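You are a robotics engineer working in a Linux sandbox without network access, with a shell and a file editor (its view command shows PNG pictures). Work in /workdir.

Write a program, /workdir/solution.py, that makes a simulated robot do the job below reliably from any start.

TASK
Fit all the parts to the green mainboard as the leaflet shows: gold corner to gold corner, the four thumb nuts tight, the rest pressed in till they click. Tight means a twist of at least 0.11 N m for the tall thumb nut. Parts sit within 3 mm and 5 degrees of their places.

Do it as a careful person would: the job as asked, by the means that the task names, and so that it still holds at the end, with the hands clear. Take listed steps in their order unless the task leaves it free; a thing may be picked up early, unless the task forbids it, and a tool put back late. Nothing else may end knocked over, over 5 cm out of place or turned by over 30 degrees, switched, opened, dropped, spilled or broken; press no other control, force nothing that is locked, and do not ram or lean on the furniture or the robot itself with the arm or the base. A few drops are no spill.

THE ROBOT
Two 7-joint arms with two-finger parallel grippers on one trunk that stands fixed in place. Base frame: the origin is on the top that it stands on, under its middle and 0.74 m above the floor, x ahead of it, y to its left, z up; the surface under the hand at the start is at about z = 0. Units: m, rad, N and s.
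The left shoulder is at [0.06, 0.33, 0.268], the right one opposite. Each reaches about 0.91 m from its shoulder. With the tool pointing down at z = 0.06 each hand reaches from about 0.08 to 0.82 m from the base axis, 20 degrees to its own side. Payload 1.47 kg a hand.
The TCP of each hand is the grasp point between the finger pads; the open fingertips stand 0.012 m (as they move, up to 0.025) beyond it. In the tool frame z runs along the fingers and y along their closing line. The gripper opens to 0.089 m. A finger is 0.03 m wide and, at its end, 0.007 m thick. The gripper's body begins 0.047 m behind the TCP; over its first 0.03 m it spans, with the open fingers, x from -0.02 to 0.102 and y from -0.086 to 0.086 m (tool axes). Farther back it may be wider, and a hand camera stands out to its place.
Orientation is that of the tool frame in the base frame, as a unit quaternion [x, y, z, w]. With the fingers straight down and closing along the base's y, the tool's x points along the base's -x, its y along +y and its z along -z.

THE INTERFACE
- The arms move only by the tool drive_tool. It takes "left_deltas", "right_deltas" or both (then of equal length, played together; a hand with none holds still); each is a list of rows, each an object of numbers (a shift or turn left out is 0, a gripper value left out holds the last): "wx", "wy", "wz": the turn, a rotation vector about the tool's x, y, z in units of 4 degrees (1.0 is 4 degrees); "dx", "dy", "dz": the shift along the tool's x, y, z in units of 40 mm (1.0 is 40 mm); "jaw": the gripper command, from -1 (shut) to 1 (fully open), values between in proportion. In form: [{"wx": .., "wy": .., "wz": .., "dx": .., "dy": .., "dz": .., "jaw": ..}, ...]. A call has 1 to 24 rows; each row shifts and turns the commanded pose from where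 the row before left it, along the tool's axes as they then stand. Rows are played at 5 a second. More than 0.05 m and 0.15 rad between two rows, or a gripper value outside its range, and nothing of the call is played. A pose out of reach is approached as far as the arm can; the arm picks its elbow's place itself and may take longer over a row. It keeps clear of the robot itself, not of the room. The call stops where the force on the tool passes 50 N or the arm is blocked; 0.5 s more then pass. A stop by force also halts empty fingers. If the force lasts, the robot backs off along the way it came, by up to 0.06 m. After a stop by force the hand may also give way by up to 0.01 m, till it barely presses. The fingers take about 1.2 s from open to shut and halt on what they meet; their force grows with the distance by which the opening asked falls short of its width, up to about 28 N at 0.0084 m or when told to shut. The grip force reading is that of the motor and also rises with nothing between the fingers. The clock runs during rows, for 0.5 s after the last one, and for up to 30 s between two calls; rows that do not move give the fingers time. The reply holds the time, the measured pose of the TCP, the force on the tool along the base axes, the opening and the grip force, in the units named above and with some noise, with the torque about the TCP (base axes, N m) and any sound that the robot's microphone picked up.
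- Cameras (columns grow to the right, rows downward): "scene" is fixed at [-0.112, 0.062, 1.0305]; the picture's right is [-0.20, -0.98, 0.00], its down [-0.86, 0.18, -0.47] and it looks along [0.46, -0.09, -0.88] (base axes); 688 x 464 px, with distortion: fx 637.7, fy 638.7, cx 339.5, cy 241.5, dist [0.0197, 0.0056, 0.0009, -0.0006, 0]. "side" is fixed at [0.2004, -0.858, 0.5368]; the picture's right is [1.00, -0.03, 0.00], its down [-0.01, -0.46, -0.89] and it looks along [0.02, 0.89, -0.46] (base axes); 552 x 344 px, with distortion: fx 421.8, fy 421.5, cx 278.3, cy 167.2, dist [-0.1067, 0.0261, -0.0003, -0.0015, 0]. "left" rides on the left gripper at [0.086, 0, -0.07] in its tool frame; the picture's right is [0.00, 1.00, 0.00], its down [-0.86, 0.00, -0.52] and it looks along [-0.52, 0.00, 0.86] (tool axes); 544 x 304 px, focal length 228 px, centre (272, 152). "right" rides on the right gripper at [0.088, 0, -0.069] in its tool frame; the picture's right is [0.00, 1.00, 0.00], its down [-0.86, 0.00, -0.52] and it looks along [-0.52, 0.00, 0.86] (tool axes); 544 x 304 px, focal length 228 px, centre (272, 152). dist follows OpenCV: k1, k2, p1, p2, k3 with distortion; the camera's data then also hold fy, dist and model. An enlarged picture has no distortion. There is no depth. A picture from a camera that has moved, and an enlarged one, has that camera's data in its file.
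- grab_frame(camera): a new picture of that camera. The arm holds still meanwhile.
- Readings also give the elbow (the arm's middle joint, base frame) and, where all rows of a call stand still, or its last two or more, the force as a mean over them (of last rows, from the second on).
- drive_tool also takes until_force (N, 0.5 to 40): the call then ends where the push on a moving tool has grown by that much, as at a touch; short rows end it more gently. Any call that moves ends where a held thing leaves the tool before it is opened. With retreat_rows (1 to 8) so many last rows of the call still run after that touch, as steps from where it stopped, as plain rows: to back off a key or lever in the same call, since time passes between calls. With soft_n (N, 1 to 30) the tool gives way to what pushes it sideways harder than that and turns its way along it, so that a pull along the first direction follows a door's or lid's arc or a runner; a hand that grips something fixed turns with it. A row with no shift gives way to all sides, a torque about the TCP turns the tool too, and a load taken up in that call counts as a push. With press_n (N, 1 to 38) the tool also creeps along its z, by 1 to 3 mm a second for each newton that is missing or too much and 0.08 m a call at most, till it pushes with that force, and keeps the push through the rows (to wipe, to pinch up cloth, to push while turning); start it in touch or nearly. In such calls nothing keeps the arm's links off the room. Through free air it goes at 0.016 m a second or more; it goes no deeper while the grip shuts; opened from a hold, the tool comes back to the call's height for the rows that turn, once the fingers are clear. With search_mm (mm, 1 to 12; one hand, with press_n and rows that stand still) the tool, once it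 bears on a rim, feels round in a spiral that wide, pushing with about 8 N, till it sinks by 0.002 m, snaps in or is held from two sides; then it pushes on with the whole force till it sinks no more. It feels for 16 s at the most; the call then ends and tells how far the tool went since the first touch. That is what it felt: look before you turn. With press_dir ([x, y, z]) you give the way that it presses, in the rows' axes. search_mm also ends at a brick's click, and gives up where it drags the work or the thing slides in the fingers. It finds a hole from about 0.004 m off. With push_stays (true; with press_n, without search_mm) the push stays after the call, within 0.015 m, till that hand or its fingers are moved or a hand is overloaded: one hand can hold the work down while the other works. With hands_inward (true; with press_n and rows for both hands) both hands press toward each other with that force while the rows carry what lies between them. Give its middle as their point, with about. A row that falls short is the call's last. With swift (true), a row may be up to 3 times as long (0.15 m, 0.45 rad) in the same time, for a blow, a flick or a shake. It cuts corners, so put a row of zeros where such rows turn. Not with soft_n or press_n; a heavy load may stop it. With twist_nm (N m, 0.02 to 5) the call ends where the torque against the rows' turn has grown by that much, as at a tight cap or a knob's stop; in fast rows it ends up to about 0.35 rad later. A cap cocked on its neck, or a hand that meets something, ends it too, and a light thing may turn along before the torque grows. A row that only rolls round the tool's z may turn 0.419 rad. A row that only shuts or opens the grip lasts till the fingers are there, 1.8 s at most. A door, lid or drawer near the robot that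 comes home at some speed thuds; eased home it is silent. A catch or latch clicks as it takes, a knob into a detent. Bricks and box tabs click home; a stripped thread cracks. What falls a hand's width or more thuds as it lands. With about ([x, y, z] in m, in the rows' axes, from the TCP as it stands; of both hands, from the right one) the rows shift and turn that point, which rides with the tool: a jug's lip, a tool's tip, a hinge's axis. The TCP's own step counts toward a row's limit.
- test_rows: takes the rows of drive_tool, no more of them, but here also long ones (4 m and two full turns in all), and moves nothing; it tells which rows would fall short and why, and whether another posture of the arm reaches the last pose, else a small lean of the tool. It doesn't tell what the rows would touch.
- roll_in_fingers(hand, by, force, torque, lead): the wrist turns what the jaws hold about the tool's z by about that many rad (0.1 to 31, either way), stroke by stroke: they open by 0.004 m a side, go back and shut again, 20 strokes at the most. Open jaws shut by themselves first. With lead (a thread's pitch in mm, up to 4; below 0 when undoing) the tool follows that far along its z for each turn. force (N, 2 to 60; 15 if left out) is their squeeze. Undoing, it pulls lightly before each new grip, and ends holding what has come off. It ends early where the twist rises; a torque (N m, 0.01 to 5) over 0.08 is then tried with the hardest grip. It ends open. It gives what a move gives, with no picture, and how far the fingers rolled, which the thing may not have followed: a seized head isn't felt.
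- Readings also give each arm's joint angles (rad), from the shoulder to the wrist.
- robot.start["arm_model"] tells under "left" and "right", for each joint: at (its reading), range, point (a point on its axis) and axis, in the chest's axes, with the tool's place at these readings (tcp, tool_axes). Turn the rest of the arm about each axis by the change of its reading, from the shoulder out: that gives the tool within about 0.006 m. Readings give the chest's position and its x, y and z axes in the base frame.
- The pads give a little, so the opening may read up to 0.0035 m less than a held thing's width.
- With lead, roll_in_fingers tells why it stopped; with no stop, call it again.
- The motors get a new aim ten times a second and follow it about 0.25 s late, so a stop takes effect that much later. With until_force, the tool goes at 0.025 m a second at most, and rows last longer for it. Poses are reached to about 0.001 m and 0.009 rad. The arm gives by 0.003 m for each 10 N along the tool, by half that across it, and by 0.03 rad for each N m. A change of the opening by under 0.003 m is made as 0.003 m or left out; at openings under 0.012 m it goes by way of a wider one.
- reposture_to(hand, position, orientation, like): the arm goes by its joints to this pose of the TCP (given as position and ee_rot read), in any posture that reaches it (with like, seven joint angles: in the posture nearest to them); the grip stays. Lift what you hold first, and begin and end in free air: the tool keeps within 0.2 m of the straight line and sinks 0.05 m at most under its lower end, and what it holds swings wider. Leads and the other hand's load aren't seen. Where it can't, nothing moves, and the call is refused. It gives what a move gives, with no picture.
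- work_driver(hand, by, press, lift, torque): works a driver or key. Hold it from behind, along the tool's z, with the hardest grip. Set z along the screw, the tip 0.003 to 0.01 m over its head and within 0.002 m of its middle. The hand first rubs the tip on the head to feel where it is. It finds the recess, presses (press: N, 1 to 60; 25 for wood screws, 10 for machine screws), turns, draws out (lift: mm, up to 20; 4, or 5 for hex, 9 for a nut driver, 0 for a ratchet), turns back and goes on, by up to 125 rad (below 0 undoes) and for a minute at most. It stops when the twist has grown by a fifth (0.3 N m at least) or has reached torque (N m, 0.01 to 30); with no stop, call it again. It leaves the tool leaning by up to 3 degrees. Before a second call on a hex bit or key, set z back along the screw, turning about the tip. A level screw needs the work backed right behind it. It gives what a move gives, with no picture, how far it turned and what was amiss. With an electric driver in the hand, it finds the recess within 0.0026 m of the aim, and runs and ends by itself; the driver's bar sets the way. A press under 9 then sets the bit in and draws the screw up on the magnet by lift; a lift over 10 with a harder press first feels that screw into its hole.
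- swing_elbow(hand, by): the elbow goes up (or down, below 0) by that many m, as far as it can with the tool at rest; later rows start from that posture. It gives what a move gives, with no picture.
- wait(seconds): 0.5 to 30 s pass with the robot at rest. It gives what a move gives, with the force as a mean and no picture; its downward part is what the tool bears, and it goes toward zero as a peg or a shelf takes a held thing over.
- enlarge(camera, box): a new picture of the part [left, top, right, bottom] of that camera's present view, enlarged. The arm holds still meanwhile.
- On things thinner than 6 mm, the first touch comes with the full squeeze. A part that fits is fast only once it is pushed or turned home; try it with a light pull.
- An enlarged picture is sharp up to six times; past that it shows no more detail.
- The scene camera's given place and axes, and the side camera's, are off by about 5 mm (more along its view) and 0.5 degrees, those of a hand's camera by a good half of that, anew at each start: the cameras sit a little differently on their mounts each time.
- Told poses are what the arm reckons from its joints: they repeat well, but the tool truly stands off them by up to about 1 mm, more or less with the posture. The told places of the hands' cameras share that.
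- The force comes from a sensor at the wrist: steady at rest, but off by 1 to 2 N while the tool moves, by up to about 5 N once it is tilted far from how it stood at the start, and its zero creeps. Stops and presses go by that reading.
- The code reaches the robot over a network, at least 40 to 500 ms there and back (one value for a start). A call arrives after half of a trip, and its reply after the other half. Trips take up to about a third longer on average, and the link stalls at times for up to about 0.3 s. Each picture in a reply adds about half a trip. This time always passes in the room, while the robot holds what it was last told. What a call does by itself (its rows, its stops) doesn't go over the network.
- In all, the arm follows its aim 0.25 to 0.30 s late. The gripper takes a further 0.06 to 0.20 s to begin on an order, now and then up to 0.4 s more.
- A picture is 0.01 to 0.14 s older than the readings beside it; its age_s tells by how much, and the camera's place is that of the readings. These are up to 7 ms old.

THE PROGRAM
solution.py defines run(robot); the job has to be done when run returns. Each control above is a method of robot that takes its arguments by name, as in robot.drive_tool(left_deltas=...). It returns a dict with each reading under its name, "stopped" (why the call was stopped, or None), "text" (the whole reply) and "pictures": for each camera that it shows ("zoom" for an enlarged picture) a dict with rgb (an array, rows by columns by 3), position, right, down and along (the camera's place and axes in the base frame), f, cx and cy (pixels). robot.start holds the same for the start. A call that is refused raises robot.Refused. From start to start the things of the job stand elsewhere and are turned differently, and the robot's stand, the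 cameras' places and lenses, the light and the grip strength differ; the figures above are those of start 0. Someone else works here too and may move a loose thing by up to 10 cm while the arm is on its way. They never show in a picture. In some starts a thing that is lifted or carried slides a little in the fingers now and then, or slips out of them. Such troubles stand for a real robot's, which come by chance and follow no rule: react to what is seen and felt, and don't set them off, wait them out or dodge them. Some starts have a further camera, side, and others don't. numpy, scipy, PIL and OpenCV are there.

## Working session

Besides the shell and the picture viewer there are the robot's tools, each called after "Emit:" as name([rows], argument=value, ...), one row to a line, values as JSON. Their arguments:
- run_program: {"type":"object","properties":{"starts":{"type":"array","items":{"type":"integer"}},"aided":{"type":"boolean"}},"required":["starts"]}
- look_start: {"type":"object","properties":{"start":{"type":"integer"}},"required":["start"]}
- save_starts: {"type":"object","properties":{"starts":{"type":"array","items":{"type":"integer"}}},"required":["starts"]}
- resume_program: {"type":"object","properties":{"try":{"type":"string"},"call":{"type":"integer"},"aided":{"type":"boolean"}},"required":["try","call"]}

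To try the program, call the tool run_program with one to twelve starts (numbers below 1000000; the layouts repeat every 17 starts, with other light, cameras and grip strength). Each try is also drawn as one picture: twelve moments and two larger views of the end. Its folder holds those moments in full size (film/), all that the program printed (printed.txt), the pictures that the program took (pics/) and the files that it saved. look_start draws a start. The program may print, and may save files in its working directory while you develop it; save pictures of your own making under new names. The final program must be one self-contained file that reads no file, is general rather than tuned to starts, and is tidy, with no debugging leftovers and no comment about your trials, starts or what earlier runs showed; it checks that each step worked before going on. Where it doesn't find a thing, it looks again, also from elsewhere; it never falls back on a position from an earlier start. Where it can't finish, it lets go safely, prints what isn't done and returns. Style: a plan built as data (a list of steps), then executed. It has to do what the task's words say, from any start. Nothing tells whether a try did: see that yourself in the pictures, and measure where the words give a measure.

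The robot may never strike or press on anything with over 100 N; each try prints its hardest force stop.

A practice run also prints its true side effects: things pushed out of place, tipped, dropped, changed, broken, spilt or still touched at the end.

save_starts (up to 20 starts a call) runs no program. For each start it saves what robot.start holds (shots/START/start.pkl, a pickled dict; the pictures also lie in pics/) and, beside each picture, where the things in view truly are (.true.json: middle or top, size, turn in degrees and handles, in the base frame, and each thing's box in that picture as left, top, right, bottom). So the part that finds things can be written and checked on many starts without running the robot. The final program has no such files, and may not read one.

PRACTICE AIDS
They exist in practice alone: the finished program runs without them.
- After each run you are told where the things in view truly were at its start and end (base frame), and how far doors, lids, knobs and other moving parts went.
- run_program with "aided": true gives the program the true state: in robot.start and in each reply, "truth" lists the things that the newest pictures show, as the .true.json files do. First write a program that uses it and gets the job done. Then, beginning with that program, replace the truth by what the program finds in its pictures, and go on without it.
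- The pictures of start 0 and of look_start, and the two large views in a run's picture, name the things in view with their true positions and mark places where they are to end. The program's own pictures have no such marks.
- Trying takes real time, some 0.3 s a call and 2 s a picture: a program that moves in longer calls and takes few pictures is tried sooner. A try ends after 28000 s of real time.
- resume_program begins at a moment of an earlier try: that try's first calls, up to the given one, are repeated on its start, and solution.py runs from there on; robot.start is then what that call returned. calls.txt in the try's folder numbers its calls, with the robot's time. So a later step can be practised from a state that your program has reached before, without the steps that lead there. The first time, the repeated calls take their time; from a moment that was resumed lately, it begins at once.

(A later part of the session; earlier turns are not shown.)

Emit:
run_program(starts=[51,52,53,54,56,57,59,61,62,63], aided=true)

```text
start 51: the program ran to its end; ended at 2193 s after 951 calls; force stops 0; side effects: none; picture: runs/021_start51/film.png
truly, at the start (base frame, m): copper heat sink middle [0.164, -0.264, 0.017], turned 95.0 degrees; new processor middle [0.24, 0.299, 0.024], turned -90.0 degrees; tall thumb nut middle [0.271, -0.314, 0.015], turned -42.0 degrees; tall thumb nut middle [0.203, -0.19, 0.02], turned 176.0 degrees; tall thumb nut middle [0.163, -0.057, 0.009], turned -141.0 degrees; tall thumb nut middle [0.251, -0.204, 0.02], turned 10.0 degrees; red memory stick middle [0.272, 0.172, 0.028], turned -90.0 degrees; red memory stick middle [0.272, 0.2, 0.028], turned -90.0 degrees; red memory stick middle [0.272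, 0.228, 0.028], turned -90.0 degrees; red memory stick middle [0.272, 0.256, 0.028], turned -90.0 degrees; graphics card middle [0.373, 0.24, 0.047], turned -90.0 degrees; network card middle [0.448, 0.299, 0.02], turned 5.0 degrees; narrow heat sink middle [0.333, -0.175, 0.016], turned -13.0 degrees; blue heat sink middle [0.345, -0.264, 0.02], turned -90.0 degrees; boot module middle [0.405, -0.164, 0.031], turned -90.0 degrees; security module middle [0.438, -0.245, 0.015], turned 121.0 degrees
truly, at the end (base frame, m): copper heat sink middle [0.278, -0.022, 0.051], turned 90.0 degrees; tall thumb nut middle [0.25, -0.056, 0.064], turned 51.0 degrees; tall thumb nut middle [0.308, -0.056, 0.064], turned -89.0 degrees; tall thumb nut middle [0.308, 0.012, 0.064], turned -174.0 degrees; tall thumb nut middle [0.25, 0.012, 0.064], turned -31.0 degrees; red memory stick middle [0.281, 0.042, 0.045], turned -90.0 degrees; red memory stick middle [0.281, 0.066, 0.045], turned -90.0 degrees; red memory stick middle [0.282, 0.114, 0.045], turned -90.0 degrees; red memory stick middle [0.282, 0.09, 0.045], turned -90.0 degrees; graphics card middle [0.349, -0.04, 0.064], turned -90.0 degrees; network card middle [0.388, -0.074, 0.059], turned -90.0 degrees; narrow heat sink middle [0.22, -0.021, 0.04], turned 91.0 degrees; blue heat sink middle [0.385, 0.06, 0.039], turned -91.0 degrees; boot module middle [0.376, 0.109, 0.048], turned -91.0 degrees; security module middle [0.416, -0.042, 0.045], turned -90.0 degrees; licence key middle [0.413, 0.004, 0.052], turned -87.0 degrees
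setback: the fingers did not get round the copper heat sink
setback: the robot refused reposture_to: it found no way there; nothing moved
setback: the copper heat sink slipped out of the fingers
setback: the robot refused reposture_to: it found no way there; nothing moved
setback: the thumb nut does not go in
setback: the part has turned in the fingers
setback: the memory stick slipped out of the fingers
setback: the security module has shifted in the fingers
setback: the security module has been put down, to be taken anew
setback: the part has turned in the fingers
setback: the part has turned in the fingers
failed [] clock 2192.9 cpu 179 MB 294

start 52: the program ran to its end; ended at 3822 s after 1902 calls; force stops 0; side effects: none; picture: runs/021_start52/film.png
truly, at the start (base frame, m): copper heat sink middle [0.265, -0.088, 0.027], turned -90.0 degrees; new processor middle [0.24, 0.399, 0.024], turned -90.0 degrees; tall thumb nut middle [0.167, -0.025, 0.009], turned -179.0 degrees; tall thumb nut middle [0.147, -0.152, 0.01], turned -8.0 degrees; tall thumb nut middle [0.153, -0.199, 0.009], turned 102.0 degrees; tall thumb nut middle [0.181, -0.095, 0.009], turned 68.0 degrees; red memory stick middle [0.272, 0.272, 0.028], turned -90.0 degrees; red memory stick middle [0.272, 0.3, 0.028], turned -90.0 degrees; red memory stick middle [0.272, 0.328, 0.028], turned -90.0 degrees; red memory stick middle [0.272, 0.356, 0.028], turned -90.0 degrees; graphics card middle [0.373, 0.34, 0.047], turned -90.0 degrees; network card middle [0.435, 0.412, 0.02], turned 112.0 degrees; narrow heat sink middle [0.34, -0.069, 0.016], turned -77.0 degrees; blue heat sink middle [0.345, -0.164, 0.02], turned -90.0 degrees; boot module middle [0.405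, -0.064, 0.031], turned -90.0 degrees; security module middle [0.44, -0.07, 0.015], turned -14.0 degrees
truly, at the end (base frame, m): copper heat sink middle [0.279, 0.081, 0.051], turned -90.0 degrees; tall thumb nut middle [0.251, 0.114, 0.064], turned 22.0 degrees; tall thumb nut middle [0.309, 0.046, 0.064], turned 72.0 degrees; tall thumb nut middle [0.309, 0.114, 0.064], turned -130.0 degrees; tall thumb nut middle [0.251, 0.046, 0.064], turned 176.0 degrees; red memory stick middle [0.282, 0.144, 0.045], turned -90.0 degrees; red memory stick middle [0.282, 0.167, 0.047], turned -90.0 degrees; red memory stick middle [0.282, 0.18, 0.042], turned -90.0 degrees; red memory stick middle [0.283, 0.192, 0.045], turned -90.0 degrees; graphics card middle [0.351, 0.062, 0.064], turned -90.0 degrees; network card middle [0.389, 0.029, 0.059], turned -90.0 degrees; narrow heat sink middle [0.221, 0.08, 0.04], turned -90.0 degrees; blue heat sink middle [0.386, 0.162, 0.039], turned -90.0 degrees; boot module middle [0.376, 0.211, 0.049], turned -92.0 degrees; security module middle [0.417, 0.06, 0.044], turned 93.0 degrees; licence key middle [0.414, 0.106, 0.052], turned -93.0 degrees
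setback: the part has turned in the fingers
setback: the processor has been put down, to be taken anew
setback: the memory stick slipped out of the fingers
setback: the memory stick slipped out of the fingers
setback: the memory stick slipped out of the fingers
setback: the memory stick is not to be found
setback: the memory stick is not to be found
setback: the memory stick is not to be found
setback: the memory stick is not to be found
setback: the memory stick is not to be found
setback: the memory stick is not to be found
setback: the part has turned in the fingers
setback: the beeper does not go in
setback: the beeper has been put down, to be taken anew
setback: the network card has been put down, to be taken anew
failed [11] clock 3821.5 cpu 367 MB 461

start 53: the program ran to its end; ended at 2712 s after 1165 calls; force stops 0; side effects: none; picture: runs/021_start53/film.png
truly, at the start (base frame, m): copper heat sink middle [0.215, -0.138, 0.027], turned -90.0 degrees; new processor middle [0.19, 0.349, 0.024], turned -90.0 degrees; tall thumb nut middle [0.097, -0.117, 0.009], turned -67.0 degrees; tall thumb nut middle [0.258, -0.253, 0.02], turned 160.0 degrees; tall thumb nut middle [0.215, -0.245, 0.02], turned 165.0 degrees; tall thumb nut middle [0.112, -0.155, 0.009], turned 63.0 degrees; red memory stick middle [0.222, 0.222, 0.028], turned -90.0 degrees; red memory stick middle [0.222, 0.25, 0.028], turned -90.0 degrees; red memory stick middle [0.222, 0.278, 0.028], turned -90.0 degrees; red memory stick middle [0.222, 0.306, 0.028], turned -90.0 degrees; graphics card middle [0.323, 0.29, 0.047], turned -90.0 degrees; network card middle [0.398, 0.349, 0.02], turned -64.0 degrees; narrow heat sink middle [0.295, -0.134, 0.021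], turned -90.0 degrees; blue heat sink middle [0.405, -0.216, 0.017], turned -30.0 degrees; boot module middle [0.355, -0.114, 0.031], turned -90.0 degrees; security module middle [0.326, -0.194, 0.015], turned -80.0 degrees
truly, at the end (base frame, m): copper heat sink middle [0.229, 0.03, 0.051], turned -90.0 degrees; new processor middle [0.19, 0.349, 0.024], turned -90.0 degrees; tall thumb nut middle [0.201, 0.063, 0.064], turned 164.0 degrees; tall thumb nut middle [0.259, 0.063, 0.064], turned -62.0 degrees; tall thumb nut middle [0.259, -0.005, 0.064], turned -58.0 degrees; tall thumb nut middle [0.201, -0.005, 0.064], turned -164.0 degrees; red memory stick middle [0.232, 0.093, 0.045], turned -90.0 degrees; red memory stick middle [0.233, 0.117, 0.045], turned -90.0 degrees; red memory stick middle [0.233, 0.141, 0.045], turned -90.0 degrees; red memory stick middle [0.233, 0.165, 0.045], turned -90.0 degrees; graphics card middle [0.3, 0.01, 0.064], turned -90.0 degrees; network card middle [0.339, -0.023, 0.059], turned -90.0 degrees; narrow heat sink middle [0.171, 0.029, 0.04], turned -90.0 degrees; blue heat sink middle [0.336, 0.111, 0.039], turned -90.0 degrees; boot module middle [0.326, 0.16, 0.048], turned -90.0 degrees; security module middle [0.367, 0.008, 0.044], turned -89.0 degrees
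setback: the fingers cannot get at the processor
setback: the fingers cannot get at the processor
setback: the fingers cannot get at the processor
setback: the fingers cannot get at the processor
setback: the fingers cannot get at the processor
setback: the fingers cannot get at the processor
setback: the fingers cannot get at the processor
setback: the fingers cannot get at the processor
setback: the memory stick does not sit in its place
setback: the memory stick slipped out of the fingers
setback: the memory stick is not to be found
setback: the memory stick is not where it was seen
setback: the security module has been put down, to be taken anew
failed [0] clock 2712.2 cpu 260 MB 422

start 54: the program ran to its end; ended at 5949 s after 2570 calls; force stops 1, the hardest at 55 N; side effects: none; picture: runs/021_start54/film.png
truly, at the start (base frame, m): copper heat sink middle [0.209, -0.158, 0.027], turned 89.0 degrees; new processor middle [0.19, 0.349, 0.024], turned -90.0 degrees; tall thumb nut middle [0.102, 0.01, 0.009], turned -118.0 degrees; tall thumb nut middle [0.121, -0.111, 0.009], turned -116.0 degrees; tall thumb nut middle [0.118, -0.074, 0.01], turned -128.0 degrees; tall thumb nut middle [0.234, -0.28, 0.013], turned -107.0 degrees; red memory stick middle [0.222, 0.222, 0.028], turned -90.0 degrees; red memory stick middle [0.222, 0.25, 0.028], turned -90.0 degrees; red memory stick middle [0.222, 0.278, 0.028], turned -90.0 degrees; red memory stick middle [0.222, 0.306, 0.028], turned -90.0 degrees; graphics card middle [0.323, 0.29, 0.047], turned -90.0 degrees; network card middle [0.371, 0.286, 0.042], turned -90.0 degrees; narrow heat sink middle [0.295, -0.134, 0.021], turned -90.0 degrees; blue heat sink middle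 [0.293, -0.23, 0.02], turned -115.0 degrees; boot module middle [0.355, -0.114, 0.031], turned -90.0 degrees; security module middle [0.322, -0.162, 0.015], turned 104.0 degrees
truly, at the end (base frame, m): copper heat sink middle [0.23, 0.027, 0.051], turned 90.0 degrees; tall thumb nut middle [0.26, -0.007, 0.064], turned 150.0 degrees; tall thumb nut middle [0.201, 0.061, 0.064], turned 178.0 degrees; tall thumb nut middle [0.259, 0.061, 0.064], turned 114.0 degrees; tall thumb nut middle [0.241, -0.269, 0.014], turned -166.0 degrees; red memory stick middle [0.232, 0.115, 0.045], turned -90.0 degrees; red memory stick middle [0.309, -0.192, 0.013], turned 167.0 degrees; red memory stick middle [0.241, 0.082, 0.039], turned 90.0 degrees; red memory stick middle [0.272, -0.176, 0.013], turned 170.0 degrees; graphics card middle [0.301, 0.007, 0.066], turned -90.0 degrees; network card middle [0.34, -0.024, 0.059], turned -90.0 degrees; narrow heat sink middle [0.171, 0.027, 0.04], turned -90.0 degrees; blue heat sink middle [0.336, 0.109, 0.039], turned -90.0 degrees; boot module middle [0.326, 0.158, 0.049], turned -91.0 degrees; security module middle [0.368, 0.008, 0.045], turned -89.0 degrees; licence key middle [0.364, 0.054, 0.052], turned -90.0 degrees
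ick
setback: the memory stick does not sit in its place
setback: the memory stick has been put down, to be taken anew
setback: the part has turned in the fingers
setback: the memory stick slipped out of the fingers
setback: the memory stick slipped out of the fingers
setback: the fingers cannot get at the memory stick
setback: the memory stick slipped out of the fingers
setback: the memory stick slipped out of the fingers
setback: the fingers cannot get at the memory stick
setback: the memory stick had to be moved to a place with more room
setback: the fingers did not get round the memory stick
setback: the fingers did not get round the memory stick
setback: the fingers did not get round the memory stick
setback: the fingers did not get round the memory stick
setback: the fingers cannot get at the memory stick
setback: the memory stick is not where it was seen
setback: the fingers did not get round the memory stick
setback: the fingers did not get round the memory stick
setback: the fingers cannot get at the memory stick
setback: the fingers did not get round the memory stick
setback: the fingers did not get round the memory stick
setback: the fingers did not get round the memory stick
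setback: the fingers did not get round the memory stick
setback: the fingers did not get round the memory stick
setback: the fingers cannot get at the memory stick
setback: the fingers did not get round the memory stick
setback: the fingers cannot get at the memory stick
setback: the security module is not where it was seen
setback: the security module had to be moved to a place with more room
setback: the right arm was stopped: stopped (right hand): the force on the tool passed its limit at 55 N (the readings are from after the stop); the commanded pose is now the measured one
setback: the beeper is not where it was seen
setback: the beeper has been put down, to be taken anew
setback: the part has turned in the fingers
setback: the beeper has been put down, to be taken anew
setback: the beeper slipped out of the fingers
setback: the beeper has been put down, to be taken anew
setback: the part has turned in the fingers
setback: the graphics card does not go home
setback: the graphics card does not go home
setback: the graphics card does not go home
setback: the graphics card does not go home
setback: the graphics card does not go home
setback: the graphics card does not go home
setback: the graphics card does not go home
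failed [7, 8, 10, 11, 16] clock 5949.0 cpu 933 MB 475

start 56: the program ran to its end; ended at 2890 s after 1102 calls; force stops 0; side effects: none; picture: runs/021_start56/film.png
truly, at the start (base frame, m): copper heat sink middle [0.215, -0.138, 0.027], turned -90.0 degrees; new processor middle [0.19, 0.349, 0.024], turned -90.0 degrees; tall thumb nut middle [0.135, -0.128, 0.013], turned 148.0 degrees; tall thumb nut middle [0.117, -0.242, 0.009], turned -2.0 degrees; tall thumb nut middle [0.195, -0.229, 0.02], turned -147.0 degrees; tall thumb nut middle [0.125, -0.194, 0.009], turned 49.0 degrees; red memory stick middle [0.222, 0.222, 0.028], turned -90.0 degrees; red memory stick middle [0.222, 0.25, 0.028], turned -90.0 degrees; red memory stick middle [0.222, 0.278, 0.028], turned -90.0 degrees; red memory stick middle [0.222, 0.306, 0.028], turned -90.0 degrees; graphics card middle [0.323, 0.29, 0.047], turned -90.0 degrees; network card middle [0.371, 0.286, 0.042], turned -90.0 degrees; narrow heat sink middle [0.3, -0.216, 0.016], turned 63.0 degrees; blue heat sink middle [0.405, -0.2, 0.017], turned -50.0 degrees; boot module middle [0.355, -0.114, 0.031], turned -90.0 degrees; security module middle [0.326, -0.108, 0.015], turned -159.0 degrees
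truly, at the end (base frame, m): copper heat sink middle [0.229, 0.028, 0.051], turned -90.0 degrees; new processor middle [0.23, 0.028, 0.034], turned -90.0 degrees; tall thumb nut middle [0.259, 0.062, 0.064], turned -139.0 degrees; tall thumb nut middle [0.201, 0.062, 0.064], turned -150.0 degrees; tall thumb nut middle [0.259, -0.006, 0.064], turned -84.0 degrees; tall thumb nut middle [0.201, -0.006, 0.064], turned -110.0 degrees; red memory stick middle [0.232, 0.092, 0.045], turned -90.0 degrees; red memory stick middle [0.232, 0.116, 0.045], turned -90.0 degrees; red memory stick middle [0.232, 0.14, 0.045], turned -90.0 degrees; red memory stick middle [0.232, 0.164, 0.045], turned -90.0 degrees; graphics card middle [0.3, 0.01, 0.064], turned -90.0 degrees; network card middle [0.339, -0.024, 0.059], turned -90.0 degrees; narrow heat sink middle [0.171, 0.028, 0.04], turned 90.0 degrees; blue heat sink middle [0.336, 0.11, 0.039], turned -90.0 degrees; boot module middle [0.326, 0.159, 0.048], turned -91.0 degrees; security module middle [0.366, 0.008, 0.045], turned -91.0 degrees
setback: the part has turned in the fingers
setback: the blue heat sink has shifted in the fingers
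setback: the blue heat sink has been put down, to be taken anew
setback: the fingers did not get round the narrow heat sink
setback: the narrow heat sink does not go home
setback: the thumb nut is not where it was seen
setback: no room for the right hand to come near
setback: the thumb nut has been put down, to be taken anew
setback: the fingers did not get round the security module
setback: the security module has been put down, to be taken anew
setback: the beeper has been put down, to be taken anew
failed [] clock 2890.3 cpu 342 MB 417

start 57: the program ran to its end; ended at 2495 s after 1008 calls; force stops 0; side effects: none; picture: runs/021_start57/film.png
truly, at the start (base frame, m): copper heat sink middle [0.101, -0.19, 0.017], turned 48.0 degrees; new processor middle [0.19, 0.349, 0.024], turned -90.0 degrees; tall thumb nut middle [0.217, -0.164, 0.02], turned 169.0 degrees; tall thumb nut middle [0.21, -0.283, 0.009], turned -178.0 degrees; tall thumb nut middle [0.095, -0.023, 0.009], turned 51.0 degrees; tall thumb nut middle [0.193, -0.108, 0.02], turned -133.0 degrees; red memory stick middle [0.222, 0.222, 0.028], turned -90.0 degrees; red memory stick middle [0.222, 0.25, 0.028], turned -90.0 degrees; red memory stick middle [0.222, 0.278, 0.028], turned -90.0 degrees; red memory stick middle [0.222, 0.306, 0.028], turned -90.0 degrees; graphics card middle [0.323, 0.29, 0.047], turned -90.0 degrees; network card middle [0.371, 0.286, 0.042], turned -90.0 degrees; narrow heat sink middle [0.295, -0.134, 0.021], turned -90.0 degrees; blue heat sink middle [0.295, -0.214, 0.02], turned -90.0 degrees; boot module middle [0.355, -0.114, 0.031], turned -90.0 degrees; security module middle [0.407, -0.223, 0.011], turned 61.0 degrees
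truly, at the end (base frame, m): copper heat sink middle [0.229, 0.029, 0.051], turned -90.0 degrees; tall thumb nut middle [0.201, 0.062, 0.064], turned -73.0 degrees; tall thumb nut middle [0.201, -0.006, 0.064], turned -57.0 degrees; tall thumb nut middle [0.259, 0.062, 0.064], turned 156.0 degrees; tall thumb nut middle [0.259, -0.006, 0.064], turned -39.0 degrees; red memory stick middle [0.232, 0.092, 0.045], turned -90.0 degrees; red memory stick middle [0.232, 0.116, 0.045], turned -90.0 degrees; red memory stick middle [0.232, 0.14, 0.045], turned -90.0 degrees; red memory stick middle [0.232, 0.164, 0.045], turned -90.0 degrees; graphics card middle [0.3, 0.009, 0.064], turned -90.0 degrees; network card middle [0.339, -0.023, 0.059], turned -90.0 degrees; narrow heat sink middle [0.171, 0.028, 0.04], turned -90.0 degrees; blue heat sink middle [0.336, 0.11, 0.039], turned 90.0 degrees; boot module middle [0.326, 0.159, 0.048], turned -90.0 degrees; security module middle [0.367, 0.009, 0.045], turned 90.0 degrees; licence key middle [0.364, 0.054, 0.052], turned -88.0 degrees
setback: the fingers cannot get at the thumb nut
setback: the thumb nut is not where it was seen
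setback: the robot refused reposture_to: it found no way there; nothing moved
setback: the thumb nut is not where it was seen
setback: the fingers did not get round the thumb nut
setback: the thumb nut has shifted in the fingers
setback: the security module is not where it was seen
setback: the beeper has been put down, to be taken anew
failed [] clock 2495.0 cpu 263 MB 392

start 59: the program ran to its end; ended at 2340 s after 880 calls; force stops 0; side effects: none; picture: runs/021_start59/film.png
truly, at the start (base frame, m): copper heat sink middle [0.177, -0.193, 0.021], turned 56.0 degrees; new processor middle [0.24, 0.299, 0.024], turned -90.0 degrees; tall thumb nut middle [0.146, -0.3, 0.009], turned 86.0 degrees; tall thumb nut middle [0.139, -0.054, 0.009], turned 41.0 degrees; tall thumb nut middle [0.241, -0.294, 0.02], turned -136.0 degrees; tall thumb nut middle [0.164, -0.006, 0.009], turned 165.0 degrees; red memory stick middle [0.272, 0.172, 0.028], turned -90.0 degrees; red memory stick middle [0.272, 0.2, 0.028], turned -90.0 degrees; red memory stick middle [0.272, 0.228, 0.028], turned -90.0 degrees; red memory stick middle [0.272, 0.256, 0.028], turned -90.0 degrees; graphics card middle [0.373, 0.24, 0.047], turned -90.0 degrees; network card middle [0.453, 0.294, 0.018], turned 109.0 degrees; narrow heat sink middle [0.458, -0.179, 0.006], turned -90.0 degrees; blue heat sink middle [0.345, -0.264, 0.02], turned -90.0 degrees; boot module middle [0.405, -0.164, 0.031], turned -90.0 degrees; security module middle [0.454, -0.29, 0.01], turned -101.0 degrees
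truly, at the end (base frame, m): copper heat sink middle [0.28, -0.021, 0.051], turned -91.0 degrees; tall thumb nut middle [0.146, -0.3, 0.009], turned 86.0 degrees; tall thumb nut middle [0.308, -0.055, 0.064], turned -54.0 degrees; tall thumb nut middle [0.251, 0.013, 0.064], turned 130.0 degrees; tall thumb nut middle [0.309, 0.013, 0.064], turned 121.0 degrees; red memory stick middle [0.282, 0.091, 0.045], turned -90.0 degrees; red memory stick middle [0.282, 0.067, 0.045], turned -90.0 degrees; red memory stick middle [0.282, 0.043, 0.045], turned -90.0 degrees; red memory stick middle [0.282, 0.115, 0.045], turned -90.0 degrees; graphics card middle [0.35, -0.04, 0.064], turned -90.0 degrees; network card middle [0.388, -0.073, 0.059], turned -90.0 degrees; narrow heat sink middle [0.22, -0.021, 0.04], turned 90.0 degrees; blue heat sink middle [0.386, 0.06, 0.039], turned -90.0 degrees; boot module middle [0.376, 0.109, 0.048], turned -89.0 degrees; security module middle [0.417, -0.042, 0.044], turned -90.0 degrees; licence key middle [0.413, 0.003, 0.052], turned -91.0 degrees
setback: no room for the right hand to come near
setback: the thumb nut is not where it was seen
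setback: the fingers did not get round the thumb nut
setback: the fingers did not get round the thumb nut
setback: the fingers did not get round the thumb nut
setback: the fingers did not get round the thumb nut
setback: the fingers did not get round the thumb nut
setback: the fingers did not get round the thumb nut
setback: the fingers did not get round the thumb nut
setback: the fingers did not get round the thumb nut
setback: the security module had to be moved to a place with more room
setback: the part has turned in the fingers
failed [7] clock 2339.6 cpu 227 MB 364

start 61: the program ran to its end; ended at 2155 s after 830 calls; force stops 0; side effects: none; picture: runs/021_start61/film.png
truly, at the start (base frame, m): copper heat sink middle [0.265, -0.238, 0.027], turned -90.0 degrees; new processor middle [0.24, 0.249, 0.024], turned -90.0 degrees; tall thumb nut middle [0.167, -0.282, 0.009], turned 4.0 degrees; tall thumb nut middle [0.238, -0.321, 0.02], turned 117.0 degrees; tall thumb nut middle [0.285, -0.306, 0.031], turned -90.0 degrees; tall thumb nut middle [0.159, -0.341, 0.009], turned 168.0 degrees; red memory stick middle [0.272, 0.122, 0.028], turned -90.0 degrees; red memory stick middle [0.272, 0.15, 0.028], turned -90.0 degrees; red memory stick middle [0.272, 0.178, 0.028], turned -90.0 degrees; red memory stick middle [0.272, 0.206, 0.028], turned -90.0 degrees; graphics card middle [0.373, 0.19, 0.047], turned -90.0 degrees; network card middle [0.48, 0.187, 0.01], turned -114.0 degrees; narrow heat sink middle [0.451, -0.312, 0.014], turned -110.0 degrees; blue heat sink middle [0.347, -0.235, 0.02], turned -55.0 degrees; boot module middle [0.405, -0.214, 0.031], turned -90.0 degrees; security module middle [0.452, -0.205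, 0.012], turned 91.0 degrees
truly, at the end (base frame, m): copper heat sink middle [0.279, -0.071, 0.051], turned -90.0 degrees; tall thumb nut middle [0.25, -0.105, 0.064], turned 145.0 degrees; tall thumb nut middle [0.308, -0.105, 0.064], turned -63.0 degrees; tall thumb nut middle [0.25, -0.037, 0.064], turned -151.0 degrees; tall thumb nut middle [0.308, -0.037, 0.064], turned 1.0 degrees; red memory stick middle [0.282, 0.017, 0.045], turned -90.0 degrees; red memory stick middle [0.282, 0.041, 0.045], turned -90.0 degrees; red memory stick middle [0.282, 0.065, 0.045], turned -90.0 degrees; red memory stick middle [0.282, -0.007, 0.045], turned -90.0 degrees; graphics card middle [0.35, -0.09, 0.064], turned -90.0 degrees; network card middle [0.388, -0.123, 0.059], turned -90.0 degrees; narrow heat sink middle [0.22, -0.071, 0.04], turned 89.0 degrees; blue heat sink middle [0.386, 0.011, 0.039], turned -90.0 degrees; boot module middle [0.376, 0.06, 0.049], turned 92.0 degrees; security module middle [0.416, -0.091, 0.044], turned -89.0 degrees; licence key middle [0.413, -0.045, 0.052], turned -88.0 degrees
setback: the part has turned in the fingers
setback: the security module has shifted in the fingers
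setback: the part has turned in the fingers
setback: the beeper does not sit in its place
failed [] clock 2154.5 cpu 174 MB 357

start 62: the program ran to its end; ended at 2418 s after 994 calls; force stops 0; side effects: none; picture: runs/021_start62/film.png
truly, at the start (base frame, m): copper heat sink middle [0.265, -0.088, 0.027], turned -90.0 degrees; new processor middle [0.24, 0.399, 0.024], turned -90.0 degrees; tall thumb nut middle [0.298, -0.229, 0.01], turned -86.0 degrees; tall thumb nut middle [0.298, -0.156, 0.02], turned 155.0 degrees; tall thumb nut middle [0.134, -0.195, 0.009], turned 116.0 degrees; tall thumb nut middle [0.14, -0.013, 0.009], turned -104.0 degrees; red memory stick middle [0.272, 0.272, 0.028], turned -90.0 degrees; red memory stick middle [0.272, 0.3, 0.028], turned -90.0 degrees; red memory stick middle [0.272, 0.328, 0.028], turned -90.0 degrees; red memory stick middle [0.272, 0.356, 0.028], turned -90.0 degrees; graphics card middle [0.453, 0.413, 0.021], turned 133.0 degrees; network card middle [0.448, 0.294, 0.02], turned 76.0 degrees; narrow heat sink middle [0.367, -0.078, 0.016], turned 60.0 degrees; blue heat sink middle [0.441, -0.15, 0.02], turned 99.0 degrees; boot module middle [0.405, -0.064, 0.031], turned -90.0 degrees; security module middle [0.361, -0.144, 0.015], turned -136.0 degrees
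truly, at the end (base frame, m): copper heat sink middle [0.28, 0.079, 0.051], turned -90.0 degrees; new processor middle [0.28, 0.079, 0.034], turned -90.0 degrees; tall thumb nut middle [0.251, 0.045, 0.064], turned 131.0 degrees; tall thumb nut middle [0.309, 0.045, 0.064], turned -109.0 degrees; tall thumb nut middle [0.309, 0.113, 0.064], turned 129.0 degrees; tall thumb nut middle [0.251, 0.113, 0.064], turned 47.0 degrees; red memory stick middle [0.282, 0.143, 0.045], turned -90.0 degrees; red memory stick middle [0.282, 0.167, 0.045], turned -90.0 degrees; red memory stick middle [0.282, 0.191, 0.045], turned -90.0 degrees; red memory stick middle [0.282, 0.215, 0.045], turned -90.0 degrees; graphics card middle [0.35, 0.06, 0.064], turned -90.0 degrees; network card middle [0.389, 0.027, 0.059], turned -90.0 degrees; narrow heat sink middle [0.221, 0.079, 0.04], turned -90.0 degrees; blue heat sink middle [0.386, 0.16, 0.039], turned 90.0 degrees; boot module middle [0.376, 0.209, 0.048], turned -92.0 degrees; security module middle [0.417, 0.058, 0.044], turned -88.0 degrees
setback: the robot refused reposture_to: it found no way there; nothing moved
setback: the thumb nut slipped out of the fingers
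setback: the thumb nut does not go in
setback: the network card had to be moved to a place with more room
failed [] clock 2418.1 cpu 205 MB 301

start 63: the program ran to its end; ended at 2333 s after 969 calls; force stops 0; side effects: none; picture: runs/021_start63/film.png
truly, at the start (base frame, m): copper heat sink middle [0.215, -0.138, 0.027], turned -90.0 degrees; new processor middle [0.19, 0.349, 0.024], turned -90.0 degrees; tall thumb nut middle [0.239, -0.241, 0.02], turned -132.0 degrees; tall thumb nut middle [0.089, -0.052, 0.009], turned -118.0 degrees; tall thumb nut middle [0.218, -0.276, 0.013], turned -128.0 degrees; tall thumb nut middle [0.117, -0.172, 0.009], turned -29.0 degrees; red memory stick middle [0.222, 0.222, 0.028], turned -90.0 degrees; red memory stick middle [0.222, 0.25, 0.028], turned -90.0 degrees; red memory stick middle [0.222, 0.278, 0.028], turned -90.0 degrees; red memory stick middle [0.222, 0.306, 0.028], turned -90.0 degrees; graphics card middle [0.323, 0.29, 0.047], turned -90.0 degrees; network card middle [0.389, 0.34, 0.02], turned -41.0 degrees; narrow heat sink middle [0.295, -0.134, 0.021], turned -90.0 degrees; blue heat sink middle [0.393, -0.189, 0.02], turned 70.0 degrees; boot module middle [0.355, -0.114, 0.031], turned -90.0 degrees; security module middle [0.312, -0.193, 0.015], turned -62.0 degrees
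truly, at the end (base frame, m): copper heat sink middle [0.23, 0.029, 0.051], turned -90.0 degrees; new processor middle [0.23, 0.028, 0.034], turned -90.0 degrees; tall thumb nut middle [0.201, 0.062, 0.064], turned 122.0 degrees; tall thumb nut middle [0.259, 0.062, 0.064], turned 143.0 degrees; tall thumb nut middle [0.201, -0.006, 0.064], turned 129.0 degrees; tall thumb nut middle [0.259, -0.006, 0.064], turned 1.0 degrees; red memory stick middle [0.232, 0.092, 0.045], turned -90.0 degrees; red memory stick middle [0.232, 0.116, 0.045], turned -90.0 degrees; red memory stick middle [0.232, 0.14, 0.045], turned -90.0 degrees; red memory stick middle [0.232, 0.164, 0.045], turned -90.0 degrees; graphics card middle [0.301, 0.01, 0.064], turned -90.0 degrees; network card middle [0.339, -0.023, 0.059], turned -90.0 degrees; narrow heat sink middle [0.171, 0.028, 0.04], turned -90.0 degrees; blue heat sink middle [0.336, 0.11, 0.039], turned 89.0 degrees; boot module middle [0.326, 0.159, 0.048], turned -91.0 degrees; security module middle [0.367, 0.008, 0.044], turned -91.0 degrees
setback: the blue heat sink does not sit in its place
setback: the fingers did not get round the thumb nut
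setback: the thumb nut has been put down, to be taken anew
setback: the fingers did not get round the memory stick
failed [] clock 2333.1 cpu 253 MB 316
```

```bash
cd /workdir; ls; wc -l src/*
```

```text
ba.py
build.py
cal.pkl
cal14.pkl
d_beep.py
d_board.py
d_cu.py
d_fix.py
d_key.py
d_parts.py
dev
dims.py
ed.py
fake.py
geo.py
go.sh
lg.sh
lib.py
log.txt
mont.py
mounts.pkl
pics
runs
shots
show.py
solution.py
src
src_bak_019
src_ctx3
start0
t_all.py
t_balls.py
t_board.py
t_cal.py
t_cand.py
t_col.py
t_dry.py
t_dry2.py
t_env.py
t_ep.py
t_fk.py
t_g.py
t_grip.py
t_lab.py
t_leaf.py
t_m.py
t_merit.py
t_ov.py
t_pin.py
t_plan.py
t_route.py
t_scan.py
t_scanv.py
t_tr.py
t_v.py
truth.py
v
views.py
    13 src/00_head.py
   329 src/10_geometry.py
   126 src/20_arm.py
   283 src/30_vision.py
   239 src/40_models.py
   377 src/50_hands.py
    70 src/60_looking.py
   103 src/62_survey.py
   226 src/64_finding.py
   322 src/70_grasps.py
   206 src/80_handling.py
   202 src/85_fitting.py
    74 src/90_run.py
  2570 total
```

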